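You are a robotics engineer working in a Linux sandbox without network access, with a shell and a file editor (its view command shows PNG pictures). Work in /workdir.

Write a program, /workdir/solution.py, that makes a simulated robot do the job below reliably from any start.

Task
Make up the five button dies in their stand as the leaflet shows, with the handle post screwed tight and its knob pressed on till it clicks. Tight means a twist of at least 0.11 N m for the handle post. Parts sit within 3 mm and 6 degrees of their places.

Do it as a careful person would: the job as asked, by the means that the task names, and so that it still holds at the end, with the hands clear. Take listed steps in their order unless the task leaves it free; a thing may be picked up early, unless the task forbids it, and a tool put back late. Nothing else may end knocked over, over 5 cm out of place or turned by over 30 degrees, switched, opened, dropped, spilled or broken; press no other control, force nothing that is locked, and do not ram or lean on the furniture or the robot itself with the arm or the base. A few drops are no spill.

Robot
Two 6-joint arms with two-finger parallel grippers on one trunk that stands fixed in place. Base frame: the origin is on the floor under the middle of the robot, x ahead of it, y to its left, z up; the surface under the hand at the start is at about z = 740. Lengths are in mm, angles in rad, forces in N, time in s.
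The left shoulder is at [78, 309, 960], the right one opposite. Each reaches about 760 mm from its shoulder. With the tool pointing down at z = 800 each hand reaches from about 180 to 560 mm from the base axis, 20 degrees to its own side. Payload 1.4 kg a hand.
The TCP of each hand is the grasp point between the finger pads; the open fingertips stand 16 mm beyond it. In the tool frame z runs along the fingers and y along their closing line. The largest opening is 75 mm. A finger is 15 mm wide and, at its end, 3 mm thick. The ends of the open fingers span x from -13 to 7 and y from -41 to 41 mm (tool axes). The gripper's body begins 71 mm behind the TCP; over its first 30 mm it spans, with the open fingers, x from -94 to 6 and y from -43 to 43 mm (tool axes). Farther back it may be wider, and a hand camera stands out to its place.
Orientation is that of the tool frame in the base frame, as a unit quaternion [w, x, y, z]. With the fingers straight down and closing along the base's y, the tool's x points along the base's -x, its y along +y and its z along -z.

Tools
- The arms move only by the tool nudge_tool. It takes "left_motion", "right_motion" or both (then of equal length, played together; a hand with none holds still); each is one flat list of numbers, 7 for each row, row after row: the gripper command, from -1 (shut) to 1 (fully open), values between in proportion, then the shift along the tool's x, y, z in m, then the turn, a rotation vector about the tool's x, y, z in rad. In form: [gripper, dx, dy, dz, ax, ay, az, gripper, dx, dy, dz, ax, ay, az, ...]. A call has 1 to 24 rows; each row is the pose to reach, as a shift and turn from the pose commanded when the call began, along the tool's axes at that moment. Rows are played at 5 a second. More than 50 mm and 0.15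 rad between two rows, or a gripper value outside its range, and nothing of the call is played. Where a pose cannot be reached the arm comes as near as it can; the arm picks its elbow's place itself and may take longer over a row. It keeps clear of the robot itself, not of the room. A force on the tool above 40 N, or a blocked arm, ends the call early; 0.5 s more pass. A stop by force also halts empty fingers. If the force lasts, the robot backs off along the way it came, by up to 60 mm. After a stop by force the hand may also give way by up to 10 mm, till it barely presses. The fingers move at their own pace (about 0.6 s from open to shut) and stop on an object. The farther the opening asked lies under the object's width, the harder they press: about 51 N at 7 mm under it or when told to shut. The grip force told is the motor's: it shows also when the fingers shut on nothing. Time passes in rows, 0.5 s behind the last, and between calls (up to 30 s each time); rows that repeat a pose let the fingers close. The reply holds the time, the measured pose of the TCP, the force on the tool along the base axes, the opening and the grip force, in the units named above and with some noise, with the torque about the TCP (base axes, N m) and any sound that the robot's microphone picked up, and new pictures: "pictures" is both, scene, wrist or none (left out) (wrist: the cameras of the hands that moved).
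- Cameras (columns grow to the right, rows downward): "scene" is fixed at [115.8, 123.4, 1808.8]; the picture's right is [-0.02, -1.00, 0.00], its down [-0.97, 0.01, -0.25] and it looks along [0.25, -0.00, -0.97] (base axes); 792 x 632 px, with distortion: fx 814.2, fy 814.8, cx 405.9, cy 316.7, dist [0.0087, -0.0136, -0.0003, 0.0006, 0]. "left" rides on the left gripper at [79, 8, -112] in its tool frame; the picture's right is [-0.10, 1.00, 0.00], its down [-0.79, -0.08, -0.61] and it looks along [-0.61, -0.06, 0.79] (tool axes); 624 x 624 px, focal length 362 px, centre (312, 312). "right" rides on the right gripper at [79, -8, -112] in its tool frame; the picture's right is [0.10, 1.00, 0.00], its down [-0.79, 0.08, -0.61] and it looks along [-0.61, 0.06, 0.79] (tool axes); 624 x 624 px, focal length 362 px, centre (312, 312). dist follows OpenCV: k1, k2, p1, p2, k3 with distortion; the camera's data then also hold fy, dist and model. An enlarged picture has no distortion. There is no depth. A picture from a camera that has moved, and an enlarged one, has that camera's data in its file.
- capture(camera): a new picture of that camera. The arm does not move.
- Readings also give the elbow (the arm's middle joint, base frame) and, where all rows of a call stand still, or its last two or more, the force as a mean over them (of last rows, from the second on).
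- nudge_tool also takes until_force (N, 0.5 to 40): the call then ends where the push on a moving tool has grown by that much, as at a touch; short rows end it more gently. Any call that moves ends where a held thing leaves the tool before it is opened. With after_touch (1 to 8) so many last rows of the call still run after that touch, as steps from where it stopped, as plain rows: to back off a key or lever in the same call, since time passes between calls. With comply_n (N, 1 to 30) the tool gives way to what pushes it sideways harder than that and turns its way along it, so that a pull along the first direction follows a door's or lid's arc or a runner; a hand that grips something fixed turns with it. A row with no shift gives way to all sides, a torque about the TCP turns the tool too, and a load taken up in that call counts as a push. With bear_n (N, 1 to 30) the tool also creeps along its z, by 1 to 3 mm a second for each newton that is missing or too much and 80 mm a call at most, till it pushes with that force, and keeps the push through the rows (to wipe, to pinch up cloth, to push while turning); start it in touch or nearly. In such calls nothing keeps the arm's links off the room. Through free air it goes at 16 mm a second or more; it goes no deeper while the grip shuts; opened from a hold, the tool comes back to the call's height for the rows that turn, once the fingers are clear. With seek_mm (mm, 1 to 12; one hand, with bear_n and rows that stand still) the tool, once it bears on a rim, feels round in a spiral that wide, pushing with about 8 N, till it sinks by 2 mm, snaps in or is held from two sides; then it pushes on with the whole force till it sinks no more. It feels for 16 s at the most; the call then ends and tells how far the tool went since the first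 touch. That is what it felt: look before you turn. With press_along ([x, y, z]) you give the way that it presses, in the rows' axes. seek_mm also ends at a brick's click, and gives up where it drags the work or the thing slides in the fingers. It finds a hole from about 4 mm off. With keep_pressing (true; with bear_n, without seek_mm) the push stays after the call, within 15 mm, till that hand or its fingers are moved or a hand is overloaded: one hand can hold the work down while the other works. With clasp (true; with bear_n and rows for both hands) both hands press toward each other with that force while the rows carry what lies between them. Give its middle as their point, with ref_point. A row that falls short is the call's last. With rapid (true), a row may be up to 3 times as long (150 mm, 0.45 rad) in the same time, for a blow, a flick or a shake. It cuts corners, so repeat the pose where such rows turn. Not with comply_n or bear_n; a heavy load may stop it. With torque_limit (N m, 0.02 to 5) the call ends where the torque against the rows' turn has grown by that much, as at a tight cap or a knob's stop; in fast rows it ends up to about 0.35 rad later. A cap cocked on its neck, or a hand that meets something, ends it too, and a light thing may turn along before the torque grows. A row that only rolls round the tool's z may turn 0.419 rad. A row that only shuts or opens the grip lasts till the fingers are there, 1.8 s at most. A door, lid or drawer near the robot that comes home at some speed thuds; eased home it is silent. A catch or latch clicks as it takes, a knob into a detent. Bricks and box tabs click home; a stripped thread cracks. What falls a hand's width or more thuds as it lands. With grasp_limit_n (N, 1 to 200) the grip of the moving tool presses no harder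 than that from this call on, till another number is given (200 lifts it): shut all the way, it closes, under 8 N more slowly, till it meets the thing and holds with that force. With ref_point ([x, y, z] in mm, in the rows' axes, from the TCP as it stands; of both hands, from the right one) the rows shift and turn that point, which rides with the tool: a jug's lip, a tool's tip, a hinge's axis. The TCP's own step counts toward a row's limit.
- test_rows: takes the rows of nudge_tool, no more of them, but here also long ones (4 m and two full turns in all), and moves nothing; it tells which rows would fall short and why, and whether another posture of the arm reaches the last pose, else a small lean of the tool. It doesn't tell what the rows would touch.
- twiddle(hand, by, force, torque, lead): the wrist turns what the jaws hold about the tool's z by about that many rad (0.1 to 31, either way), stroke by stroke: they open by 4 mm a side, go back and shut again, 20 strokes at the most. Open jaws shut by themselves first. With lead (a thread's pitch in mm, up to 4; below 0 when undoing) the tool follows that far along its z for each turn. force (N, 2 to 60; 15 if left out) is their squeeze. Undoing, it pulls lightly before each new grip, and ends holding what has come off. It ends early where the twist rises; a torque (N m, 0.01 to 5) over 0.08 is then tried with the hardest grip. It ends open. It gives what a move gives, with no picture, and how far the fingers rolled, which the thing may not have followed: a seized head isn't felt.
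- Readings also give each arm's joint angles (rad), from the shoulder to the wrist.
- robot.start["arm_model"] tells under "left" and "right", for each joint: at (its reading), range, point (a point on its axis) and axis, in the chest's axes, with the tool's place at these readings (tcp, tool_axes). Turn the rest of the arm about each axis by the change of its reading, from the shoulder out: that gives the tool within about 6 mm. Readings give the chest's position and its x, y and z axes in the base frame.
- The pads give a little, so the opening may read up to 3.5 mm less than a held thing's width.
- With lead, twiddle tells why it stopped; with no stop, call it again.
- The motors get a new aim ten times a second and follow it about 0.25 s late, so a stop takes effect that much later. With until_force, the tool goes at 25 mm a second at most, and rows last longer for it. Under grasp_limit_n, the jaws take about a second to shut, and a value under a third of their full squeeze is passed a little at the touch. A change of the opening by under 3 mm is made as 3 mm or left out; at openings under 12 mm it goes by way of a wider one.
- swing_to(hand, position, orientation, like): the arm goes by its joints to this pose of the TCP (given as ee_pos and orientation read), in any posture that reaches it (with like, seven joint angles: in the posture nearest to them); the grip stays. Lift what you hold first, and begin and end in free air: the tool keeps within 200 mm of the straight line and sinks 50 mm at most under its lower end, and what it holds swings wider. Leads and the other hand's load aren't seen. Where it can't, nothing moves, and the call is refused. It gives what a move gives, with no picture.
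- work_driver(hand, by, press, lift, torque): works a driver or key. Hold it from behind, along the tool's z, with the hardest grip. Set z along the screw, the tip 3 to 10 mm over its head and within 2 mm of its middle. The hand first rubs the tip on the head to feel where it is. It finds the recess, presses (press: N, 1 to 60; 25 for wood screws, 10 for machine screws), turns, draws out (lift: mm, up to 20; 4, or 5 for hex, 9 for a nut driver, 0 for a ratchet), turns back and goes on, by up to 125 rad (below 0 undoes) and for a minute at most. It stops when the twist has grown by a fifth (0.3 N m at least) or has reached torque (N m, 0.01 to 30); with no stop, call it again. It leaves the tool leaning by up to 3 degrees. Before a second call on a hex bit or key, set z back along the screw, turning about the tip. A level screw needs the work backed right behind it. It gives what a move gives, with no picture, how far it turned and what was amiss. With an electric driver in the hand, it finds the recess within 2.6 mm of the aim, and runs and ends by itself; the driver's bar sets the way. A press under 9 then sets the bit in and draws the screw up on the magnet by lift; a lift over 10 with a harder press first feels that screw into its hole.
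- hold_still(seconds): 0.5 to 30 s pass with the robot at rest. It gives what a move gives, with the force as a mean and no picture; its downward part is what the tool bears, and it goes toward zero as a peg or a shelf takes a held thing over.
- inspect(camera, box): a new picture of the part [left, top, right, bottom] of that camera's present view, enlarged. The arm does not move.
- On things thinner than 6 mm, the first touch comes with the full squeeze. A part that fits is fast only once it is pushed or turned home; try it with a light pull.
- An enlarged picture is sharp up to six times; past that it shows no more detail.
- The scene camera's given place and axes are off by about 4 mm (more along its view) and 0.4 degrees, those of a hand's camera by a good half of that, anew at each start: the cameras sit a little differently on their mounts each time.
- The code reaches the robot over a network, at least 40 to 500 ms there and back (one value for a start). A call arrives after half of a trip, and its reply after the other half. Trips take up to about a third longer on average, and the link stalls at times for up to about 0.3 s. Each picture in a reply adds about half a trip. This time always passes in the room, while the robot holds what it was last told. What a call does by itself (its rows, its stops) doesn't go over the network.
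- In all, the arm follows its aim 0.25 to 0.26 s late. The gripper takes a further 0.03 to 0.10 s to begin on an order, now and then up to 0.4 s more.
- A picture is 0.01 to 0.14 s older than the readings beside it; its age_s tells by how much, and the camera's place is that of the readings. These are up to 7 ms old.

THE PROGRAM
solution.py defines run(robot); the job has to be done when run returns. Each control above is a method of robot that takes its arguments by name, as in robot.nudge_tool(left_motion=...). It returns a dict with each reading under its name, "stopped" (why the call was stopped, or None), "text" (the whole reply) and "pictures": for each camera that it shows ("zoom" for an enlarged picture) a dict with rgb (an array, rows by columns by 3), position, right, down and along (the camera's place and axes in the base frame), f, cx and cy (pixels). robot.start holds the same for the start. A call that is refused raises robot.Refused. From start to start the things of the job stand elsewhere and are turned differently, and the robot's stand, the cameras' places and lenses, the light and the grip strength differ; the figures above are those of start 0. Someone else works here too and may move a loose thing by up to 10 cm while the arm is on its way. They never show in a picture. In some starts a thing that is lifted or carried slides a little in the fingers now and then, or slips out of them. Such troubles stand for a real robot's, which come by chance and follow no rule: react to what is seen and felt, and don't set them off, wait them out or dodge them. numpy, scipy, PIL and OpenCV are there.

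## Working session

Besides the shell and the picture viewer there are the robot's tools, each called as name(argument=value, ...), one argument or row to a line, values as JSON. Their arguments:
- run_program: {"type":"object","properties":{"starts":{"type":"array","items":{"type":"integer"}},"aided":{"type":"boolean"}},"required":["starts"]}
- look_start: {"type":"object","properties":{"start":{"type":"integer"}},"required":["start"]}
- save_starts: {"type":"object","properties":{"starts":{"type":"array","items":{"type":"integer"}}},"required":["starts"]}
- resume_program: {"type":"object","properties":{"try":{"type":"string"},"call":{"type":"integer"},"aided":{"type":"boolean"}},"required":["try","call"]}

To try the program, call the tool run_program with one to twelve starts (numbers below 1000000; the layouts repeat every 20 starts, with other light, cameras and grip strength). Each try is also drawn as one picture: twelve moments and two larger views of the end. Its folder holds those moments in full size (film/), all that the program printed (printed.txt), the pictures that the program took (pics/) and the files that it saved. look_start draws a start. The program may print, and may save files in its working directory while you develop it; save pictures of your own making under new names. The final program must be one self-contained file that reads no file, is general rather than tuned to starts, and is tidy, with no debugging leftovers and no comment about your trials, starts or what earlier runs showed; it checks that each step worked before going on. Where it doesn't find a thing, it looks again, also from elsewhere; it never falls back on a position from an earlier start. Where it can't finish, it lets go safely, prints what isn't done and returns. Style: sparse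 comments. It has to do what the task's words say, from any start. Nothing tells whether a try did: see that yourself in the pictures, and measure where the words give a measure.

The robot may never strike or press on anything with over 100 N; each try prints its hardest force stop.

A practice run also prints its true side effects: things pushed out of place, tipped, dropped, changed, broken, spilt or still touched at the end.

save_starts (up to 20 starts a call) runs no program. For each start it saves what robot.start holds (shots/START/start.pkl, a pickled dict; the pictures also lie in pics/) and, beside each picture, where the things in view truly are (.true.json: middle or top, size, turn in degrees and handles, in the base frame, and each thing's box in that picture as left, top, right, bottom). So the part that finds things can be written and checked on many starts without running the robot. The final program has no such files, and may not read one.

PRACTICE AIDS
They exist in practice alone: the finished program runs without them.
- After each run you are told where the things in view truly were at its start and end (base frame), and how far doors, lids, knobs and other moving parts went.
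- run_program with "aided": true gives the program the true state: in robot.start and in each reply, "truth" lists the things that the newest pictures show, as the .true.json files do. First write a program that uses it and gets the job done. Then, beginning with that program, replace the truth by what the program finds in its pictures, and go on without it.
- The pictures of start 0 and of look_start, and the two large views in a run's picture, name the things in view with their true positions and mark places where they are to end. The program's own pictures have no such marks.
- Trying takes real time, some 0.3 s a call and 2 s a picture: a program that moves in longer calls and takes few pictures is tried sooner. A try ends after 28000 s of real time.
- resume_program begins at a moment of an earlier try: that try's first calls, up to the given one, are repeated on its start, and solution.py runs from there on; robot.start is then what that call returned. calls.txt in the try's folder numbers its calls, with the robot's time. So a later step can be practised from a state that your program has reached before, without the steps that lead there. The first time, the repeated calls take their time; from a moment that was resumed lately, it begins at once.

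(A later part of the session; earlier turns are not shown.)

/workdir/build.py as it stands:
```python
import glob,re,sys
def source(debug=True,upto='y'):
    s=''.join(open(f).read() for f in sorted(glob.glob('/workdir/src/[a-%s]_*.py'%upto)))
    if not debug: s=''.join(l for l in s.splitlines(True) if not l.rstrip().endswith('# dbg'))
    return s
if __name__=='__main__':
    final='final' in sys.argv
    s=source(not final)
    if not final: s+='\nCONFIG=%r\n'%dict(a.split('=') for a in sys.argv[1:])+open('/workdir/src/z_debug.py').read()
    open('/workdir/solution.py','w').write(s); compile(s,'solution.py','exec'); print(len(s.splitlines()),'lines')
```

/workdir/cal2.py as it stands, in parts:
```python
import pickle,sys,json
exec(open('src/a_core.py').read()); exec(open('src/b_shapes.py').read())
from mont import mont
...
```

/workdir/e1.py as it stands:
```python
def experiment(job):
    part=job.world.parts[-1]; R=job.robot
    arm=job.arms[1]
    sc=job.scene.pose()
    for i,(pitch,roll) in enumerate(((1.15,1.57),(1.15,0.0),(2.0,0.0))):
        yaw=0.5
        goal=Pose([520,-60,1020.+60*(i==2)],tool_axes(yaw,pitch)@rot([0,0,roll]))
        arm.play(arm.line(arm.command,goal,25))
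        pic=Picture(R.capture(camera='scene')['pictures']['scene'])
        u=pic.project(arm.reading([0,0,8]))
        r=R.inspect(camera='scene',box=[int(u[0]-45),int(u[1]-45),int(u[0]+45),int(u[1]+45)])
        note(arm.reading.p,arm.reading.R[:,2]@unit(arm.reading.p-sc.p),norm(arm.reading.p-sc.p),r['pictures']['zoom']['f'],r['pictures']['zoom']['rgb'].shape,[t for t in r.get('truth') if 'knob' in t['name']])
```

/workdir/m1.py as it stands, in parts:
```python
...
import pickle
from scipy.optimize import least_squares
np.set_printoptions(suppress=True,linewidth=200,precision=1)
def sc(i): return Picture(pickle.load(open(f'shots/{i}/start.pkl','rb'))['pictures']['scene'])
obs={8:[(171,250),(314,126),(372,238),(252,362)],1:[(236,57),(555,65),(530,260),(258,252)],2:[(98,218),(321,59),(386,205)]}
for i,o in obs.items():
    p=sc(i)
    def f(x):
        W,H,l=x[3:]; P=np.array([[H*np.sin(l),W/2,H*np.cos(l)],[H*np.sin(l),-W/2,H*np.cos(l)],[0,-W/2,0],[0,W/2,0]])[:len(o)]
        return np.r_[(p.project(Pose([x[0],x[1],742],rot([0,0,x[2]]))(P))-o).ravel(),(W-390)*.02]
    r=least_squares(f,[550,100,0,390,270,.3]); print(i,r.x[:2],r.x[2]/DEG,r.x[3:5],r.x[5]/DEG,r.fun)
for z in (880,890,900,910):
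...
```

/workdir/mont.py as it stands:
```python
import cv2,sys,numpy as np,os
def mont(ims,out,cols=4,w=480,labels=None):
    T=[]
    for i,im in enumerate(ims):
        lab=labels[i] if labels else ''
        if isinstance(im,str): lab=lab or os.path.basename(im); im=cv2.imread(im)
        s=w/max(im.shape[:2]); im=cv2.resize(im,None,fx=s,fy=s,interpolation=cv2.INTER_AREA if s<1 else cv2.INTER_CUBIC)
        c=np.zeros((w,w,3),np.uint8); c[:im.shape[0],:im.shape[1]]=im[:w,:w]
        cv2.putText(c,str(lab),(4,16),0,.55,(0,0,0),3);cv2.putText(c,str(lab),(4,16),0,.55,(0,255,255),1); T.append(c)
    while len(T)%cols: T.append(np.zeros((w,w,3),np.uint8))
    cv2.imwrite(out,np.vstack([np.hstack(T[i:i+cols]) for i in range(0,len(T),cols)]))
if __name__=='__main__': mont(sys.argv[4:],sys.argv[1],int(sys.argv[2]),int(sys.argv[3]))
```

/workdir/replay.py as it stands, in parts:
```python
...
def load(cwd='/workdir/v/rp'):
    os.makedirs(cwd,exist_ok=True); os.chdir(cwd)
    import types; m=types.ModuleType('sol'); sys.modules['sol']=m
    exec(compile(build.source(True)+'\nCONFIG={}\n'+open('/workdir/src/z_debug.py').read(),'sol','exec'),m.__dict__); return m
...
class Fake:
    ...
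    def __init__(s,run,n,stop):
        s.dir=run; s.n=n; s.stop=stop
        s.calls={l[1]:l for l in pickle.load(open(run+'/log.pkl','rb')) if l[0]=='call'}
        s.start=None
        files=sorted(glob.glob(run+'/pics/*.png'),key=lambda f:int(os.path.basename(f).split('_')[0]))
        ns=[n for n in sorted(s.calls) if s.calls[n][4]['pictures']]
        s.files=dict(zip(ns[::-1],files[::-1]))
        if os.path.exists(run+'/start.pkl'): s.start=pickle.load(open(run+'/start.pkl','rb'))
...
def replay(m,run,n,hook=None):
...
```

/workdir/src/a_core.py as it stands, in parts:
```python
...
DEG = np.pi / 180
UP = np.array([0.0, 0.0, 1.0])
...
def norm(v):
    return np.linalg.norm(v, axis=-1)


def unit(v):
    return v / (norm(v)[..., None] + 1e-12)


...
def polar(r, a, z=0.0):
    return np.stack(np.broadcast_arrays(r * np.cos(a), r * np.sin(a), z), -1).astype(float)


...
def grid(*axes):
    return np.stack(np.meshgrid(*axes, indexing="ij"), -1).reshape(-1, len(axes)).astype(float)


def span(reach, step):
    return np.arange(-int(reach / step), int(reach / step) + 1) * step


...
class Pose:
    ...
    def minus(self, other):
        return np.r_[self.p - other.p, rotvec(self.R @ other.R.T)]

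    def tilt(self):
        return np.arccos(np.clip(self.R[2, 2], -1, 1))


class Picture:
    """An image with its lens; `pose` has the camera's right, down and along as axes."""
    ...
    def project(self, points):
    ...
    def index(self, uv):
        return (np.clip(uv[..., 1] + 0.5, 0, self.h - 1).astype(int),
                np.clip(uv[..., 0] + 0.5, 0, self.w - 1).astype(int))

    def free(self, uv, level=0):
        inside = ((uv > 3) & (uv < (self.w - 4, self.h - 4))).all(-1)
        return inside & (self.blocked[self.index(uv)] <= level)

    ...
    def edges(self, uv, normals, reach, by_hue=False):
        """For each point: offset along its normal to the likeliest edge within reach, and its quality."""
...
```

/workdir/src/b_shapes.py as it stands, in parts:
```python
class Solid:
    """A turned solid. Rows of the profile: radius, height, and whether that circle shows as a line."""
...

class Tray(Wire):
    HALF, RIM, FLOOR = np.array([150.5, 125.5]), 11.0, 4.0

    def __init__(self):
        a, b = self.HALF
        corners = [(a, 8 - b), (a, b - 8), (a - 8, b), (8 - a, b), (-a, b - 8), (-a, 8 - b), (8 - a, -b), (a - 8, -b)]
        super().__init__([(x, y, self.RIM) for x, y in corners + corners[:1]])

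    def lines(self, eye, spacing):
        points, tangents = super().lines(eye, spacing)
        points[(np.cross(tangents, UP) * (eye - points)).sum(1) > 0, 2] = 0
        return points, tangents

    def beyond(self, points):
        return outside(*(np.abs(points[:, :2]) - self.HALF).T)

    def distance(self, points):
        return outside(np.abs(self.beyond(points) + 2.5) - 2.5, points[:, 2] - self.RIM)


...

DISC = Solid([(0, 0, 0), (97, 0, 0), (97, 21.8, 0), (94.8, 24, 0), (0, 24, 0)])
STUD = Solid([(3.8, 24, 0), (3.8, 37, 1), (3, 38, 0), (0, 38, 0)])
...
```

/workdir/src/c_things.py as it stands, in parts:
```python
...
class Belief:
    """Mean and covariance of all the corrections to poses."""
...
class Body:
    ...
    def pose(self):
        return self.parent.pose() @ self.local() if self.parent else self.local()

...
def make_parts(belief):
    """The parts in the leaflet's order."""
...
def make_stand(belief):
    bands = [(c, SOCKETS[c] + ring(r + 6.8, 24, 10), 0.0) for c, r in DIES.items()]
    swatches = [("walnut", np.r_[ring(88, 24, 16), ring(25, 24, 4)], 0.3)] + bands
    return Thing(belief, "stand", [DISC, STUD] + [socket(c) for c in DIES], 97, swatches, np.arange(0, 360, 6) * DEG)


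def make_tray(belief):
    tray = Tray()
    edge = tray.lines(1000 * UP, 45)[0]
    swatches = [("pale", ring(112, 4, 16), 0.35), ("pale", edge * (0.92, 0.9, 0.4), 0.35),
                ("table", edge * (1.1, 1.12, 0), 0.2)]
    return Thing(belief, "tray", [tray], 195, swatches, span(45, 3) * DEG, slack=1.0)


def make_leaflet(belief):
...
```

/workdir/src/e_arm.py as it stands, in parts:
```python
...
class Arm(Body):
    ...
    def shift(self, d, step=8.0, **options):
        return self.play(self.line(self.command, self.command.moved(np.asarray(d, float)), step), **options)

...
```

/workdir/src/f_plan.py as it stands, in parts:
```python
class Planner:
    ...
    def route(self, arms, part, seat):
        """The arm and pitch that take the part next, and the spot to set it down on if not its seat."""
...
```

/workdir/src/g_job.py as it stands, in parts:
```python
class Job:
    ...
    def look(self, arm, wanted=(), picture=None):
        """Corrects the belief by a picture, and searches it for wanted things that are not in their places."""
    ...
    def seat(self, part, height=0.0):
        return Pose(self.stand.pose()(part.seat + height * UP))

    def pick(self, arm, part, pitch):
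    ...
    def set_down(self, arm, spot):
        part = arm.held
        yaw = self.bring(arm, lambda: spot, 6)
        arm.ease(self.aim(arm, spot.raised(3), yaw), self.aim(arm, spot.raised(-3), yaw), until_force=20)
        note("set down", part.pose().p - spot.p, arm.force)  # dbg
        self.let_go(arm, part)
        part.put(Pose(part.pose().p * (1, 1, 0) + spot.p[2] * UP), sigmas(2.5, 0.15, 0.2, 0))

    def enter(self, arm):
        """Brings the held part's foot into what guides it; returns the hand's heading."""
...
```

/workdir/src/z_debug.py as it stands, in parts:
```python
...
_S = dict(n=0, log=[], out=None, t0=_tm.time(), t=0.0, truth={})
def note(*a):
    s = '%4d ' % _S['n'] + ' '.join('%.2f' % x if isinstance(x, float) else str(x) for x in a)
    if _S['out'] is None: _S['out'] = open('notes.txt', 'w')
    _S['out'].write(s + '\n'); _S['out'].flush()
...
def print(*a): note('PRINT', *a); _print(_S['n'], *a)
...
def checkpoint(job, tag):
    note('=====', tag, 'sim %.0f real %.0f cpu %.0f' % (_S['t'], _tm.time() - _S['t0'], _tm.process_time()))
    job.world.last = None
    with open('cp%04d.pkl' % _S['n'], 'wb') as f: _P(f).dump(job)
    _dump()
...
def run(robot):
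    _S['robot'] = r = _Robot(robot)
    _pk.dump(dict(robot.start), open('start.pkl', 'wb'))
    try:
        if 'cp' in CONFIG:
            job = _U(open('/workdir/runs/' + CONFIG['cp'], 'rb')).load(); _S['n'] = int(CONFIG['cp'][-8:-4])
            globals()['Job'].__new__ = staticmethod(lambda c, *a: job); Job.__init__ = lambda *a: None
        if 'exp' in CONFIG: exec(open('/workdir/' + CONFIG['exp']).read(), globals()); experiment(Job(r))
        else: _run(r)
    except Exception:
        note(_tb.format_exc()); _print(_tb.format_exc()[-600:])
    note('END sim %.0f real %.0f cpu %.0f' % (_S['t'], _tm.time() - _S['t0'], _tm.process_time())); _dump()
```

View /workdir/v/a.png

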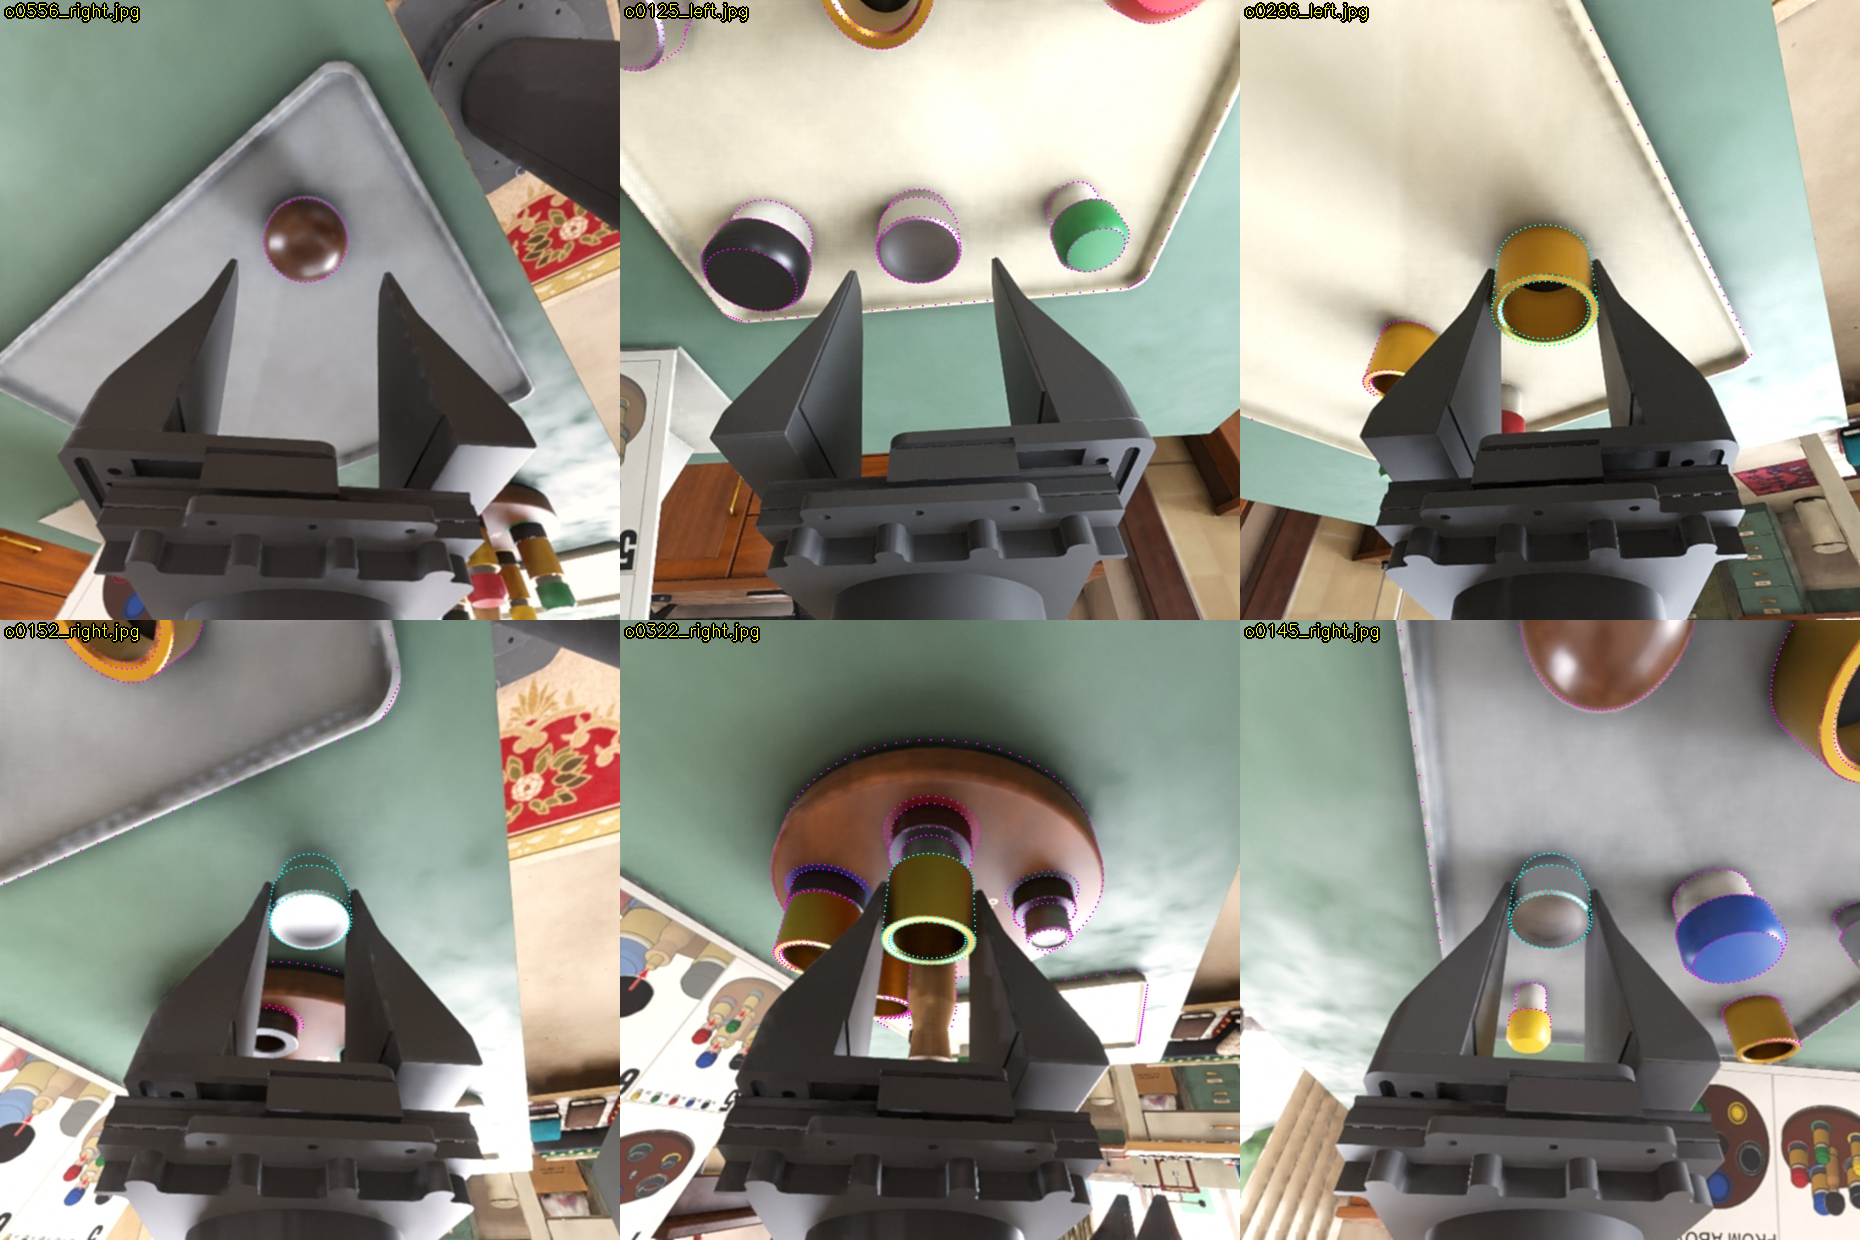

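```bash
cd /workdir && cat > m7.py <<'E'
import replay,pickle,glob,numpy as np,sys
from PIL import Image
m=replay.load(); globals().update({k:v for k,v in m.__dict__.items() if k[0]!='_'})
import matplotlib; matplotlib.use('Agg'); import matplotlib.pyplot as plt
run='/workdir/runs/013_start0'
F=replay.Fake(run,0,9999)
L=[l for l in pickle.load(open(run+'/log.pkl','rb')) if l[0]=='look']
out=[];st=[]
for _,n,side,(p,R),views in L:
    good=[v for v in views if v[3]>.6 and v[4]>.4 and v[0] not in('tray','knob')]
    if len(good)<3: continue
    d=F.calls[n][4]['pictures'][side]
    pic=Picture(dict(d,rgb=np.array(Image.open(F.files[n]).convert('RGB')))); pic.pose=Pose(p,R)
    for v in views:
        T=Pose(v[1],v[2])
        if v[0]=='tray':
            for k,(nx,ny) in enumerate(((1,0),(0,1),(-1,0),(0,-1))):
                nn=np.array([nx,ny,0.]); t=np.cross(UP,nn); H=np.array([150,125,0])
                pts=T(nn*H+np.outer(np.linspace(-.85,.85,30),t*H)+6*UP); N=T.R@nn
                uv=pic.project(pts); ok=pic.free(uv)&(uv[:,1]<300)&(norm(pts-p)<260)
                if ok.sum()<3: continue
                al=unit(pic.project(pts+.1*(T.R@t))-uv); no=np.c_[al[:,1],-al[:,0]]
                off,q=pic.edges(uv[ok],no[ok],14,True)
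                e=uv[ok]+off[:,None]*no[ok]; ray=np.c_[(e-pic.centre)/pic.f,np.ones(len(e))]@R.T
                r2=unit(np.c_[ray@N,ray[:,2]]); o=np.c_[(p-pts[ok])@N,(p-pts[ok])[:,2]]
                nrm=np.c_[-r2[:,1],r2[:,0]]
                h=(o*nrm).sum(1); ang=np.degrees(np.arctan2(nrm[:,1],nrm[:,0]))
                if (q>.6).sum()>2: out.append((T.p[1]>0,k,np.median(ang[q>.6]),np.median(h[q>.6])))
        if v[0]=='stand' and v[4]>.25:
            a=np.arange(0,360,3)*DEG; N=polar(1.0,a)@T.R.T; pts=T(polar(97,a,12))
            el=np.degrees(np.arctan2(((p-pts)*N).sum(1),(p-pts)[:,2]))
            pts=T(polar(97,a,np.where(el>0,2,22)))
            uv=pic.project(pts); ok=pic.free(uv)&(uv[:,1]<300)
            if ok.sum()<3: continue
            al=unit(pic.project(pts+.1*np.cross(UP,N))-uv); no=np.c_[al[:,1],-al[:,0]]
            off,q=pic.edges(uv[ok],no[ok],6)
            e=uv[ok]+off[:,None]*no[ok]; ray=np.c_[(e-pic.centre)/pic.f,np.ones(len(e))]@R.T
            c=T(polar(97,a,12))[ok]
            r2=unit(np.c_[(ray*N[ok]).sum(1),ray[:,2]]); o=np.c_[((p-c)*N[ok]).sum(1),(p-c)[:,2]]
            nrm=np.c_[-r2[:,1],r2[:,0]]; st+=list(np.c_[np.degrees(np.arctan2(nrm[:,1],nrm[:,0])),(o*nrm).sum(1)][q>.6])
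out=np.array(out); st=np.array(st)
fig,ax=plt.subplots(1,2,figsize=(16,7))
for tr in (0,1):
    for k in range(4):
        s=(out[:,0]==tr)&(out[:,1]==k); ax[0].plot(out[s,2],out[s,3],'ox'[tr],color='rgbk'[k])
A=np.linspace(-60,70,100); ax[0].plot(A,.5*np.cos(A*DEG)+np.where(A>0,5,-6)*np.sin(A*DEG)); ax[0].grid()
ax[1].plot(st[:,0],st[:,1],'.',ms=2); ax[1].plot(A,np.max([r*np.cos(A*DEG)+z*np.sin(A*DEG) for r,z in((0,-12),(0,9.8),(-2.2,12))],0)); ax[1].grid()
plt.savefig('/workdir/v/a.png',dpi=90)
E
python3 m7.py
```

```text
Traceback (most recent call last):
  File "/workdir/m7.py", line 4, in <module>
    import matplotlib; matplotlib.use('Agg'); import matplotlib.pyplot as plt
    ^^^^^^^^^^^^^^^^^
ModuleNotFoundError: No module named 'matplotlib'
```

```bash
cd /workdir && python3 - <<'E'
s=open('m7.py').read()
s=s.replace("import matplotlib; matplotlib.use('Agg'); import matplotlib.pyplot as plt\n","")
s=s[:s.index('fig,ax')]+'''
from scipy.optimize import least_squares
for tr in (0,1):
    for k in range(4):
        s=out[(out[:,0]==tr)&(out[:,1]==k)]; s=s[np.argsort(s[:,2])]
        print(tr,k,' '.join('%.0f:%.1f'%(a,h-np.where(a>0,6,-6)*np.sin(a*DEG)) for a,h in s[:,2:]))
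for a in range(-70,70,8):
    s=st[np.abs(st[:,0]-a)<4]
    if len(s)>5: print(a,len(s),np.percentile(s[:,1]-np.max([r*np.cos(s[:,0]*DEG)+z*np.sin(s[:,0]*DEG) for r,z in((0,-12),(0,9.8),(-2.2,12))],0),[15,50,85]))
'''
open('m7.py','w').write(s)
E
python3 m7.py; python3 - <<'E'
from PIL import Image
import glob
a=Image.open('/workdir/runs/013_start0/o0322_right.jpg').crop((300,200,900,500)).resize((1500,750),Image.BICUBIC)
b=Image.open('/workdir/runs/013_start0/o0152_right.jpg').crop((300,0,900,400)).resize((1500,1000),Image.BICUBIC)
W=Image.new('RGB',(1500,1750)); W.paste(a,(0,0)); W.paste(b,(0,750)); W.resize((1100,1283)).save('/workdir/v/a.png')
E
```

```text
0 0 0 
0 0 1 -19:0.3 -15:0.5
0 0 2 1:1.2 3:1.2
0 0 3 15:1.0 18:0.9
0 1 0 48:0.9
0 1 1 37:0.5 43:0.4 43:0.3 51:0.0
0 1 2 -1:1.8
0 1 3 -49:-8.3 -49:-8.2 -48:-0.1 -47:-8.1 -47:-5.8 -47:-8.0 -47:-8.1 -40:-0.5 -38:-0.4 -37:-6.1 -37:-0.8 -37:-6.0 -35:-5.7 -34:-5.5 -34:-5.5 -30:-5.0 -30:-4.8 -29:-4.9 -29:-4.8 -29:-4.6 14:1.0 15:0.7 37:0.4 43:0.3 48:0.1
0 -30 23 [-2.67 -0.95 -0.65]
0 -22 207 [-2.12 -1.87 -0.76]
0 -14 360 [-1.55 -1.23 -0.93]
0 -6 313 [-0.89 -0.65 -0.22]
0 2 249 [-0.05  0.14  0.43]
0 10 272 [-0.12  0.05  0.31]
0 18 344 [-0.16  0.02  0.24]
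0 26 532 [-0.12  0.02  0.18]
0 34 587 [-0.09  0.05  0.18]
0 42 623 [-0.15  0.06  0.39]
0 50 142 [-0.76 -0.03  1.2 ]
0 58 48 [-0.47 -0.4  -0.12]
```

View /workdir/v/a.png

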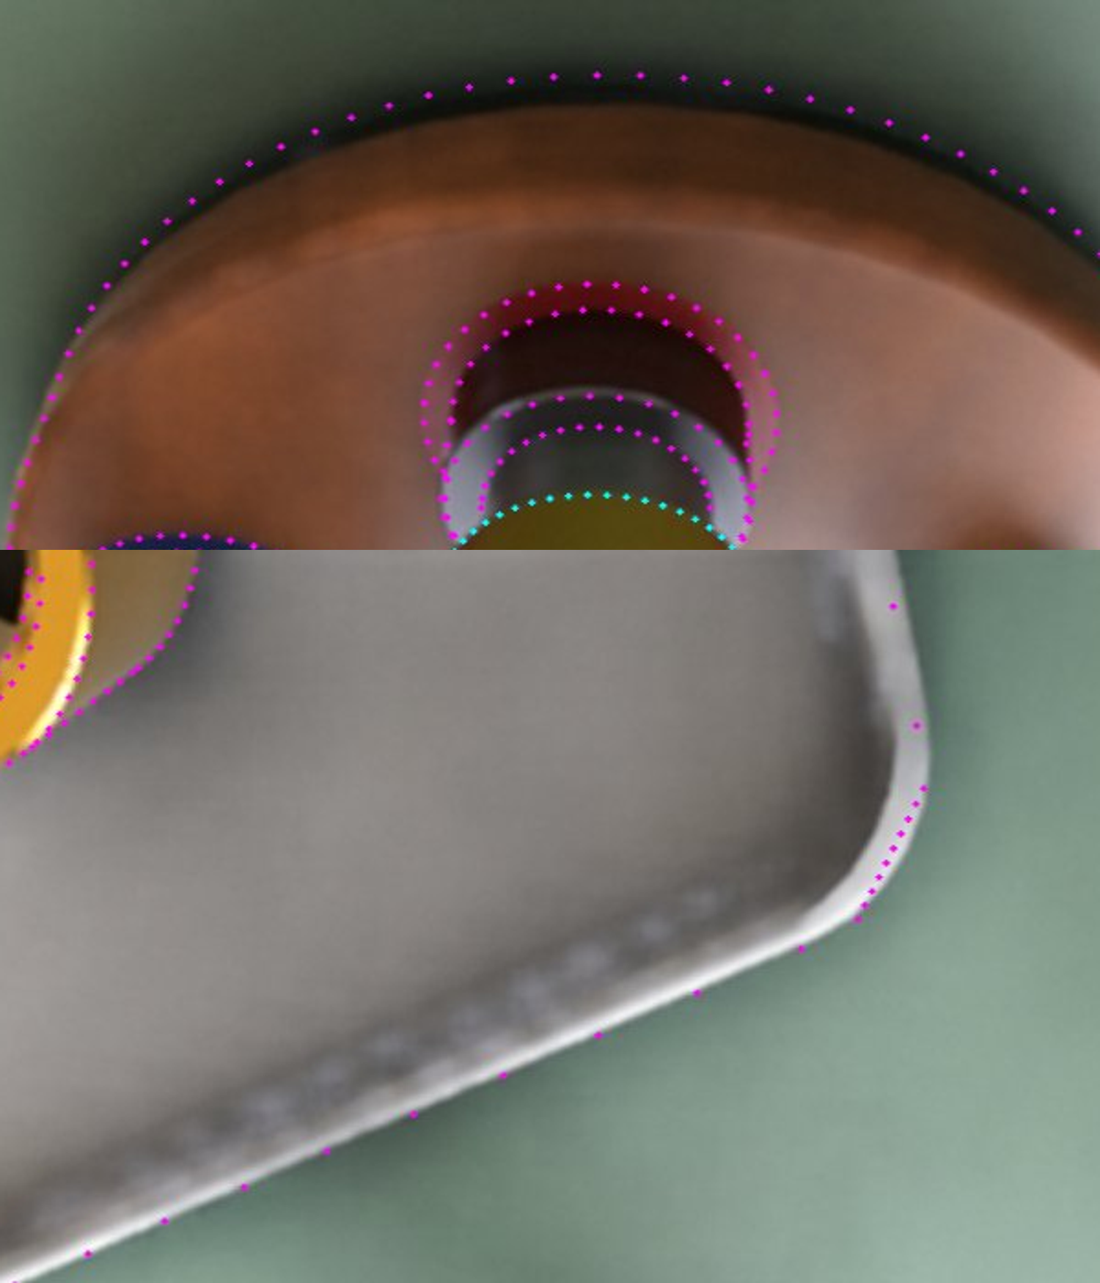

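```bash
cd /workdir; for d in runs/006* runs/007*; do echo $d; stat -c '%y %n' $d/solution.py $d/printed.txt $d/film.png $(ls $d/pics/*.png | sed -n '1p;$p'); done; nproc; ps aux --sort=-%cpu | head -5 | cut -c1-150
```

```text
runs/006_start0
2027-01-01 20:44:25.422519284 +0000 runs/006_start0/solution.py
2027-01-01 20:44:25.686076687 +0000 runs/006_start0/printed.txt
1970-01-01 00:00:00.000000000 +0000 runs/006_start0/film.png
1970-01-01 00:00:00.000000000 +0000 runs/006_start0/pics/000_left.png
1970-01-01 00:00:00.000000000 +0000 runs/006_start0/pics/060_zoom.png
runs/006_start1
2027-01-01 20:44:26.702249071 +0000 runs/006_start1/solution.py
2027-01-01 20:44:26.968455828 +0000 runs/006_start1/printed.txt
1970-01-01 00:00:00.000000000 +0000 runs/006_start1/film.png
1970-01-01 00:00:00.000000000 +0000 runs/006_start1/pics/000_left.png
1970-01-01 00:00:00.000000000 +0000 runs/006_start1/pics/058_zoom.png
runs/006_start11
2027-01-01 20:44:26.595924103 +0000 runs/006_start11/solution.py
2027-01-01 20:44:26.860325017 +0000 runs/006_start11/printed.txt
1970-01-01 00:00:00.000000000 +0000 runs/006_start11/film.png
1970-01-01 00:00:00.000000000 +0000 runs/006_start11/pics/000_left.png
1970-01-01 00:00:00.000000000 +0000 runs/006_start11/pics/057_zoom.png
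runs/007_start0
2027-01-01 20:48:47.793524787 +0000 runs/007_start0/solution.py
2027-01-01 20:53:33.282735959 +0000 runs/007_start0/printed.txt
1970-01-01 00:00:00.000000000 +0000 runs/007_start0/film.png
1970-01-01 00:00:00.000000000 +0000 runs/007_start0/pics/000_left.png
1970-01-01 00:00:00.000000000 +0000 runs/007_start0/pics/000_scene.png
runs/007_start11
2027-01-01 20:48:48.627846190 +0000 runs/007_start11/solution.py
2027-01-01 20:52:55.995122156 +0000 runs/007_start11/printed.txt
1970-01-01 00:00:00.000000000 +0000 runs/007_start11/film.png
1970-01-01 00:00:00.000000000 +0000 runs/007_start11/pics/000_left.png
1970-01-01 00:00:00.000000000 +0000 runs/007_start11/pics/000_scene.png
2
USER       PID %CPU %MEM    VSZ   RSS TTY      STAT START   TIME COMMAND
root        51  1.2  0.0      0     0 ?        S    20:20   2:00 [kswapd0]
root         1  0.2  0.3  65104 13264 ?        S<Ll 20:20   0:24 /process_api --firecracker-init --addr 0.0.0.0:2024 --max-ws-buffer-size 32768 --bloc
root      1369  0.1  0.0      0     0 ?        I    20:42   0:13 [kdamond.0]
```

```bash
cd /workdir && python3 - <<'E'
p='src/b_shapes.py'; s=open(p).read()
a=s.index('class Tray(Wire):'); b=s.index('    def beyond(self, points):')
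s=s[:a]+'''class Tray(Wire):
    HALF, RIM, FLOOR = np.array([151.2, 126.2]), 11.4, 4.0

    def __init__(self):
        a, b = self.HALF
        super().__init__([(x, y, self.RIM) for x, y in ((a, -b), (a, b), (-a, b), (-a, -b), (a, -b))])

    def lines(self, eye, spacing):
        """The rim's outer edge, without the round corners and the sides whose outer wall shows."""
        points, tangents = super().lines(eye, spacing)
        facing = (np.cross(tangents, UP) * unit(eye - points)).sum(1)
        straight = (self.HALF - np.abs(points[:, :2])).max(1) > 15
        points[facing > 0, 2] = 0
        keep = straight & ((facing < 0.05) | (eye[2] > 600))
        return points[keep], tangents[keep]

'''+s[b:]
s=s.replace("DISC = Solid([(0, 0, 0), (97, 0, 0),","DISC = Solid([(0, 5, 0), (97, 5, 0),")
open(p,'w').write(s)
p='src/c_things.py'; s=open(p).read()
s=s.replace("span(45, 3) * DEG, slack=1.0)","span(45, 3) * DEG, slack=0.4)")
open(p,'w').write(s)
p='src/z_debug.py'; s=open(p).read()
s=s.replace("""            globals()['Job'].__new__""","""            w = job.world
            for t, f in zip(w.things, [make_stand(Belief()), make_leaflet(Belief()), make_tray(Belief()), make_tray(Belief())] + make_parts(Belief())):
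                for k, v in f.__dict__.items():
                    if k in ('shapes', 'shape', 'width', 'middle', 'radius', 'swatches', 'slack', 'seat', 'depth', 'hold', 'turns') or not hasattr(t, k): setattr(t, k, v)
            globals()['Job'].__new__""")
s=s.replace("note('END sim %.0f real %.0f cpu %.0f' % (_S['t'], _tm.time() - _S['t0'], _tm.process_time()))","note('END sim %.0f real %.0f cpu %.0f rss %d' % (_S['t'], _tm.time() - _S['t0'], _tm.process_time(), __import__('resource').getrusage(0).ru_maxrss / 1024))")
open(p,'w').write(s)
E
cat > e1.py <<'E'
def experiment(job):
    part=job.world.parts[-1]; R=job.robot
    while 1:
        arm,pitch,spot=job.planner.route(job.arms,part,job.seat(part))
        job.pick(arm,part,pitch)
        if not spot: break
        job.set_down(arm,spot)
    def rep(tag): note(tag,part.pose().p-job.seat(part).p,'tilt',part.pose().tilt()/DEG,'F',arm.force,'T',arm.torque,'gap',arm.gap,'lag',arm.command.minus(arm.reading)[:3])
    checkpoint(job,'held')
    job.enter(arm); rep('in')
    checkpoint(job,'in')
    for i in range(9):
        arm.shift(-4*UP,2); rep('down')
        if i%3==2: job.look(arm); rep('seen')
    checkpoint(job,'pressed')
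E
python3 build.py cp=013_start0/cp0553.pkl exp=e1.py
```

```text
1439 lines
```

resume_program(
  try="013_start0",
  call=553,
)

```text
start 0: the program ran to its end; ended at 1619 s after 49 calls; force stops 0; side effects: die knob is still touched; picture: runs/017_start0/film.png
truly, at the start (base frame, mm): die stand middle [375.0, 142.0, 759.0], turned -130.0 degrees; smallest anvil middle [302.0, 375.0, 758.0], turned -90.0 degrees; smallest brass sleeve middle [285.0, -100.0, 759.0], turned -92.0 degrees; yellow plunger middle [464.0, -255.0, 762.0], turned -92.0 degrees; small anvil middle [377.0, -104.0, 758.0], turned -92.0 degrees; small brass sleeve middle [393.0, 449.0, 759.0], turned -90.0 degrees; green plunger middle [485.0, 524.0, 762.0], turned -90.0 degrees; medium anvil middle [394.0, 375.0, 758.0], turned -90.0 degrees; medium brass sleeve middle [469.0, -107.0, 759.0], turned -92.0 degrees; red plunger middle [393.0, 523.0, 762.0], turned -90.0 degrees; large anvil middle [372.0, -252.0, 758.0], turned -92.0 degrees; large brass sleeve middle [301.0, 449.0, 759.0], turned -90.0 degrees; blue plunger middle [374.0, -178.0, 762.0], turned -92.0 degrees; largest anvil middle [485.0, 450.0, 758.0], turned -90.0 degrees; largest brass sleeve middle [282.0, -174.0, 759.0], turned -92.0 degrees; black plunger middle [486.0, 376.0, 762.0], turned -90.0 degrees
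truly, at the end (base frame, mm): die stand middle [374.0, 142.0, 759.0], turned -130.0 degrees; smallest brass sleeve middle [358.0, 204.0, 793.0], turned -112.0 degrees; yellow plunger middle [358.0, 203.0, 813.0], turned 28.0 degrees; small brass sleeve middle [310.0, 146.0, 793.0], turned -180.0 degrees; green plunger middle [310.0, 146.0, 813.0], turned -120.0 degrees; medium brass sleeve middle [351.0, 82.0, 793.0], turned -62.0 degrees; red plunger middle [351.0, 82.0, 813.0], turned -135.0 degrees; large brass sleeve middle [424.0, 102.0, 793.0], turned -165.0 degrees; blue plunger middle [423.0, 102.0, 813.0], turned -2.0 degrees; largest brass sleeve middle [428.0, 176.0, 793.0], turned -17.0 degrees; black plunger middle [427.0, 176.0, 813.0], turned -105.0 degrees; handle post middle [374.0, 142.0, 814.0], turned -15.0 degrees; handle knob middle [374.0, 142.0, 867.0], turned -62.0 degrees; leaflet middle [656.0, 52.0, 873.0], turned -93.0 degrees; cream die tray middle [393.0, 449.0, 746.0], turned -90.0 degrees; grey die tray middle [374.0, -178.0, 746.0], turned -92.0 degrees
```

```bash
cd /workdir && cat runs/017*/notes.txt | cut -c1-250 | grep -v went; python3 mont.py v/a.png 3 620 $(ls runs/017*/o0*.jpg | tail -6)
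```

```text
 553 route knob right 4.20 10.00 [275.  -5. 740.] [6.86 6.58 4.24 4.4  4.43 4.54 4.56]
 556 look right tray:73/0.3 knob:86 [-1.2 -4.9  0.7] [ 0.5 -0.4  0.1]
 557 at grasp off [-0.25 -0.72  1.65] lag [-0.2  -1.08 -3.92]
 558 gap 38.40 40.00
 559 look right tray:62/0.3 knob:76 [ 0.1 -0.2  0.1] [ 0.  -0.   0.1]
 559 in hand [-0.41  0.2  17.4 ] [-0.18 -0.01 -0.98]
 565 look right stand:73/0.1 tray:31/0.2 knob:63 [-0.3  0.7  0.1] [-0.3 -0.1 -0.2]
 565 in hand [-0.06  0.22 16.32] [-0.16 -0.01 -0.99]
 566 set down [-2.1  -0.74  0.88] [-6.2 -5.8  5. ]
 568 route knob left 1.30 10.00 None [1.27 5.58]
 575 look left stand:78/0.1 tray:34/0.1 s2:76/0.4 p2:55/0.2 knob:83 [ 0.1  1.6 -1.2] [-0.1 -0.1  0. ]
 576 at grasp off [-1.77 -1.54 -0.34] lag [-0.55  3.02 -6.11]
 577 gap 38.40 40.00
 578 look left stand:80/0.1 tray:4/0.1 s2:90/0.1 knob:68 [ 2.  -0.2 -0.3] [-0.2 -0.3  0.6]
 578 in hand [ 0.16  0.16 14.59] [-0.16 -0.   -0.99]
 578 ===== held sim 1571 real 78 cpu 7
 582 look left stand:83/0.4 tray:89/0.2 post:80 s0:78/0.5 s2:73/0.6 s3:79/0.4 s4:76/0.5 p0:66 p2:70 p3:78 p4:76 knob:59 [-1.1  0.1  0.1] [ 0.   0.1 -0.2]
 582 in hand [ 0.7   0.1  14.26] [-0.14 -0.01 -0.99]
 583 above [-1.23 -0.29  2.41]
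 584 look left stand:84/0.4 tray:91/0.1 post:79 s0:80/0.5 s2:78/0.5 s3:77/0.4 s4:74/0.5 p0:73 p2:70 p3:82 p4:79 knob:65 [ 0.2 -0.   0.1] [-0.1  0.1  0. ]
 584 above seen [-1.3  -0.18  2.87] 0.24
 587 look left stand:82/0.4 tray:89/0.2 post:81 s0:74/0.5 s2:75/0.5 s3:81/0.4 s4:74/0.4 p0:69 p2:70 p3:82 p4:81 knob:64 [-0.  -0.1  0. ] [ 0.  -0.1 -0.1]
 588 above [ 0.87 -0.97  3.68]
 589 look left stand:83/0.4 tray:91/0.1 post:80 s0:76/0.5 s2:80/0.5 s3:79/0.4 s4:73/0.4 p0:71 p2:69 p3:82 p4:81 knob:66 [-0.1 -0.1 -0.1] [0.  0.1 0. ]
 589 above seen [ 0.65 -0.54  3.59] 0.11
 590 pushed [-0.57 -0.33 -6.83] [ 5.8 -1.6  0.5]
 590 in [-0.57 -0.34  5.17] tilt 0.19 F [ 5.8 -1.6  0.5] T [ 0.03  0.14 -0.02] gap 38.40 lag [-1.   -0.2  -4.71]
 590 ===== in sim 1601 real 118 cpu 9
 591 down [-0.27 -0.37  2.58] tilt 0.05 F [ 1.6 -1.3  3.3] T [ 0.   -0.01 -0.03] gap 38.40 lag [-1.2  -0.2  -6.11]
 592 down [-0.27 -0.47  2.28] tilt 0.05 F [2.  0.9 4.4] T [-0.05 -0.05  0.  ] gap 38.40 lag [-1.2  -0.1  -9.81]
 593 down [-0.26 -0.37  1.88] tilt 0.05 F [ 2.5 -0.2  7.1] T [-0.05 -0.06 -0.01] gap 38.40 lag [ -1.2   -0.2  -13.41]
 594 look left stand:83/0.4 post:85/0.5 s0:78/0.5 s2:78/0.6 s3:81/0.4 s4:79/0.5 p0:74 p1:85/0.2 p2:71 p3:81 p4:80 knob:71 [0.3 0.5 0.4] [ 0.  -0.1  0. ]
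 594 seen [-0.12  0.2   2.38] tilt 0.16 F [ 1.8 -0.7  7. ] T [-0.03 -0.01 -0.04] gap 38.40 lag [ -1.2   -0.2  -13.41]
 595    text nudge_tool heard: snap
 595 down [-0.4   0.43  1.27] tilt 0.27 F [ 1.7 -1.1  9.4] T [ 0.12 -0.15 -0.02] gap 38.40 lag [ -0.9   -0.4  -16.31]
 596 down [-0.38  0.28  1.  ] tilt 0.39 F [ 1.5 -0.4 11.7] T [ 0.09 -0.04  0.01] gap 38.40 lag [ -0.8   -0.3  -20.01]
 597 down [-0.39  0.28  0.8 ] tilt 0.39 F [ 0.5  0.  12. ] T [0.04 0.   0.02] gap 38.40 lag [ -0.8   -0.3  -23.81]
 598 look left stand:84/0.4 post:85/0.5 s0:81/0.5 s2:79/0.6 s3:83/0.4 s4:80/0.5 p0:73 p1:80/0.2 p2:71 p3:82 p4:80 knob:67 [0.1 0.3 0.5] [-0.  -0.1  0. ]
 598 seen [-0.39  0.58  1.49] tilt 0.35 F [ 0.3  0.8 11.9] T [ 0.06 -0.01  0.01] gap 38.40 lag [ -0.8   -0.2  -23.91]
 599 down [0.09 0.9  1.2 ] tilt 0.50 F [-1.   1.3 14.1] T [ 0.01 -0.02 -0.01] gap 38.40 lag [ -1.2   -0.6  -27.61]
 600 down [0.4  1.7  0.71] tilt 0.50 F [ 1.7 -0.8 18.6] T [-0.01  0.1   0.05] gap 38.40 lag [ -1.5   -1.4  -31.11]
 601 down [-0.21  0.49  0.9 ] tilt 0.50 F [ 0.2  0.5 20.3] T [-0.03  0.   -0.02] gap 38.40 lag [ -0.9   -0.2  -35.31]
 602 look left stand:84/0.4 post:88/0.5 s0:77/0.5 s2:79/0.6 s3:81/0.4 s4:79/0.5 p0:75 p1:83/0.2 p2:72 p3:82 p4:82 knob:67 [-0.1  0.   0.5] [ 0.  -0.1 -0. ]
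 602 seen [-0.35  0.57  1.49] tilt 0.49 F [-0.2  1.2 17.6] T [-0.02  0.02  0.01] gap 38.40 lag [ -0.9   -0.2  -35.31]
 602 ===== pressed sim 1618 real 200 cpu 11
 602 END sim 1618 real 200 cpu 11 rss 185
```

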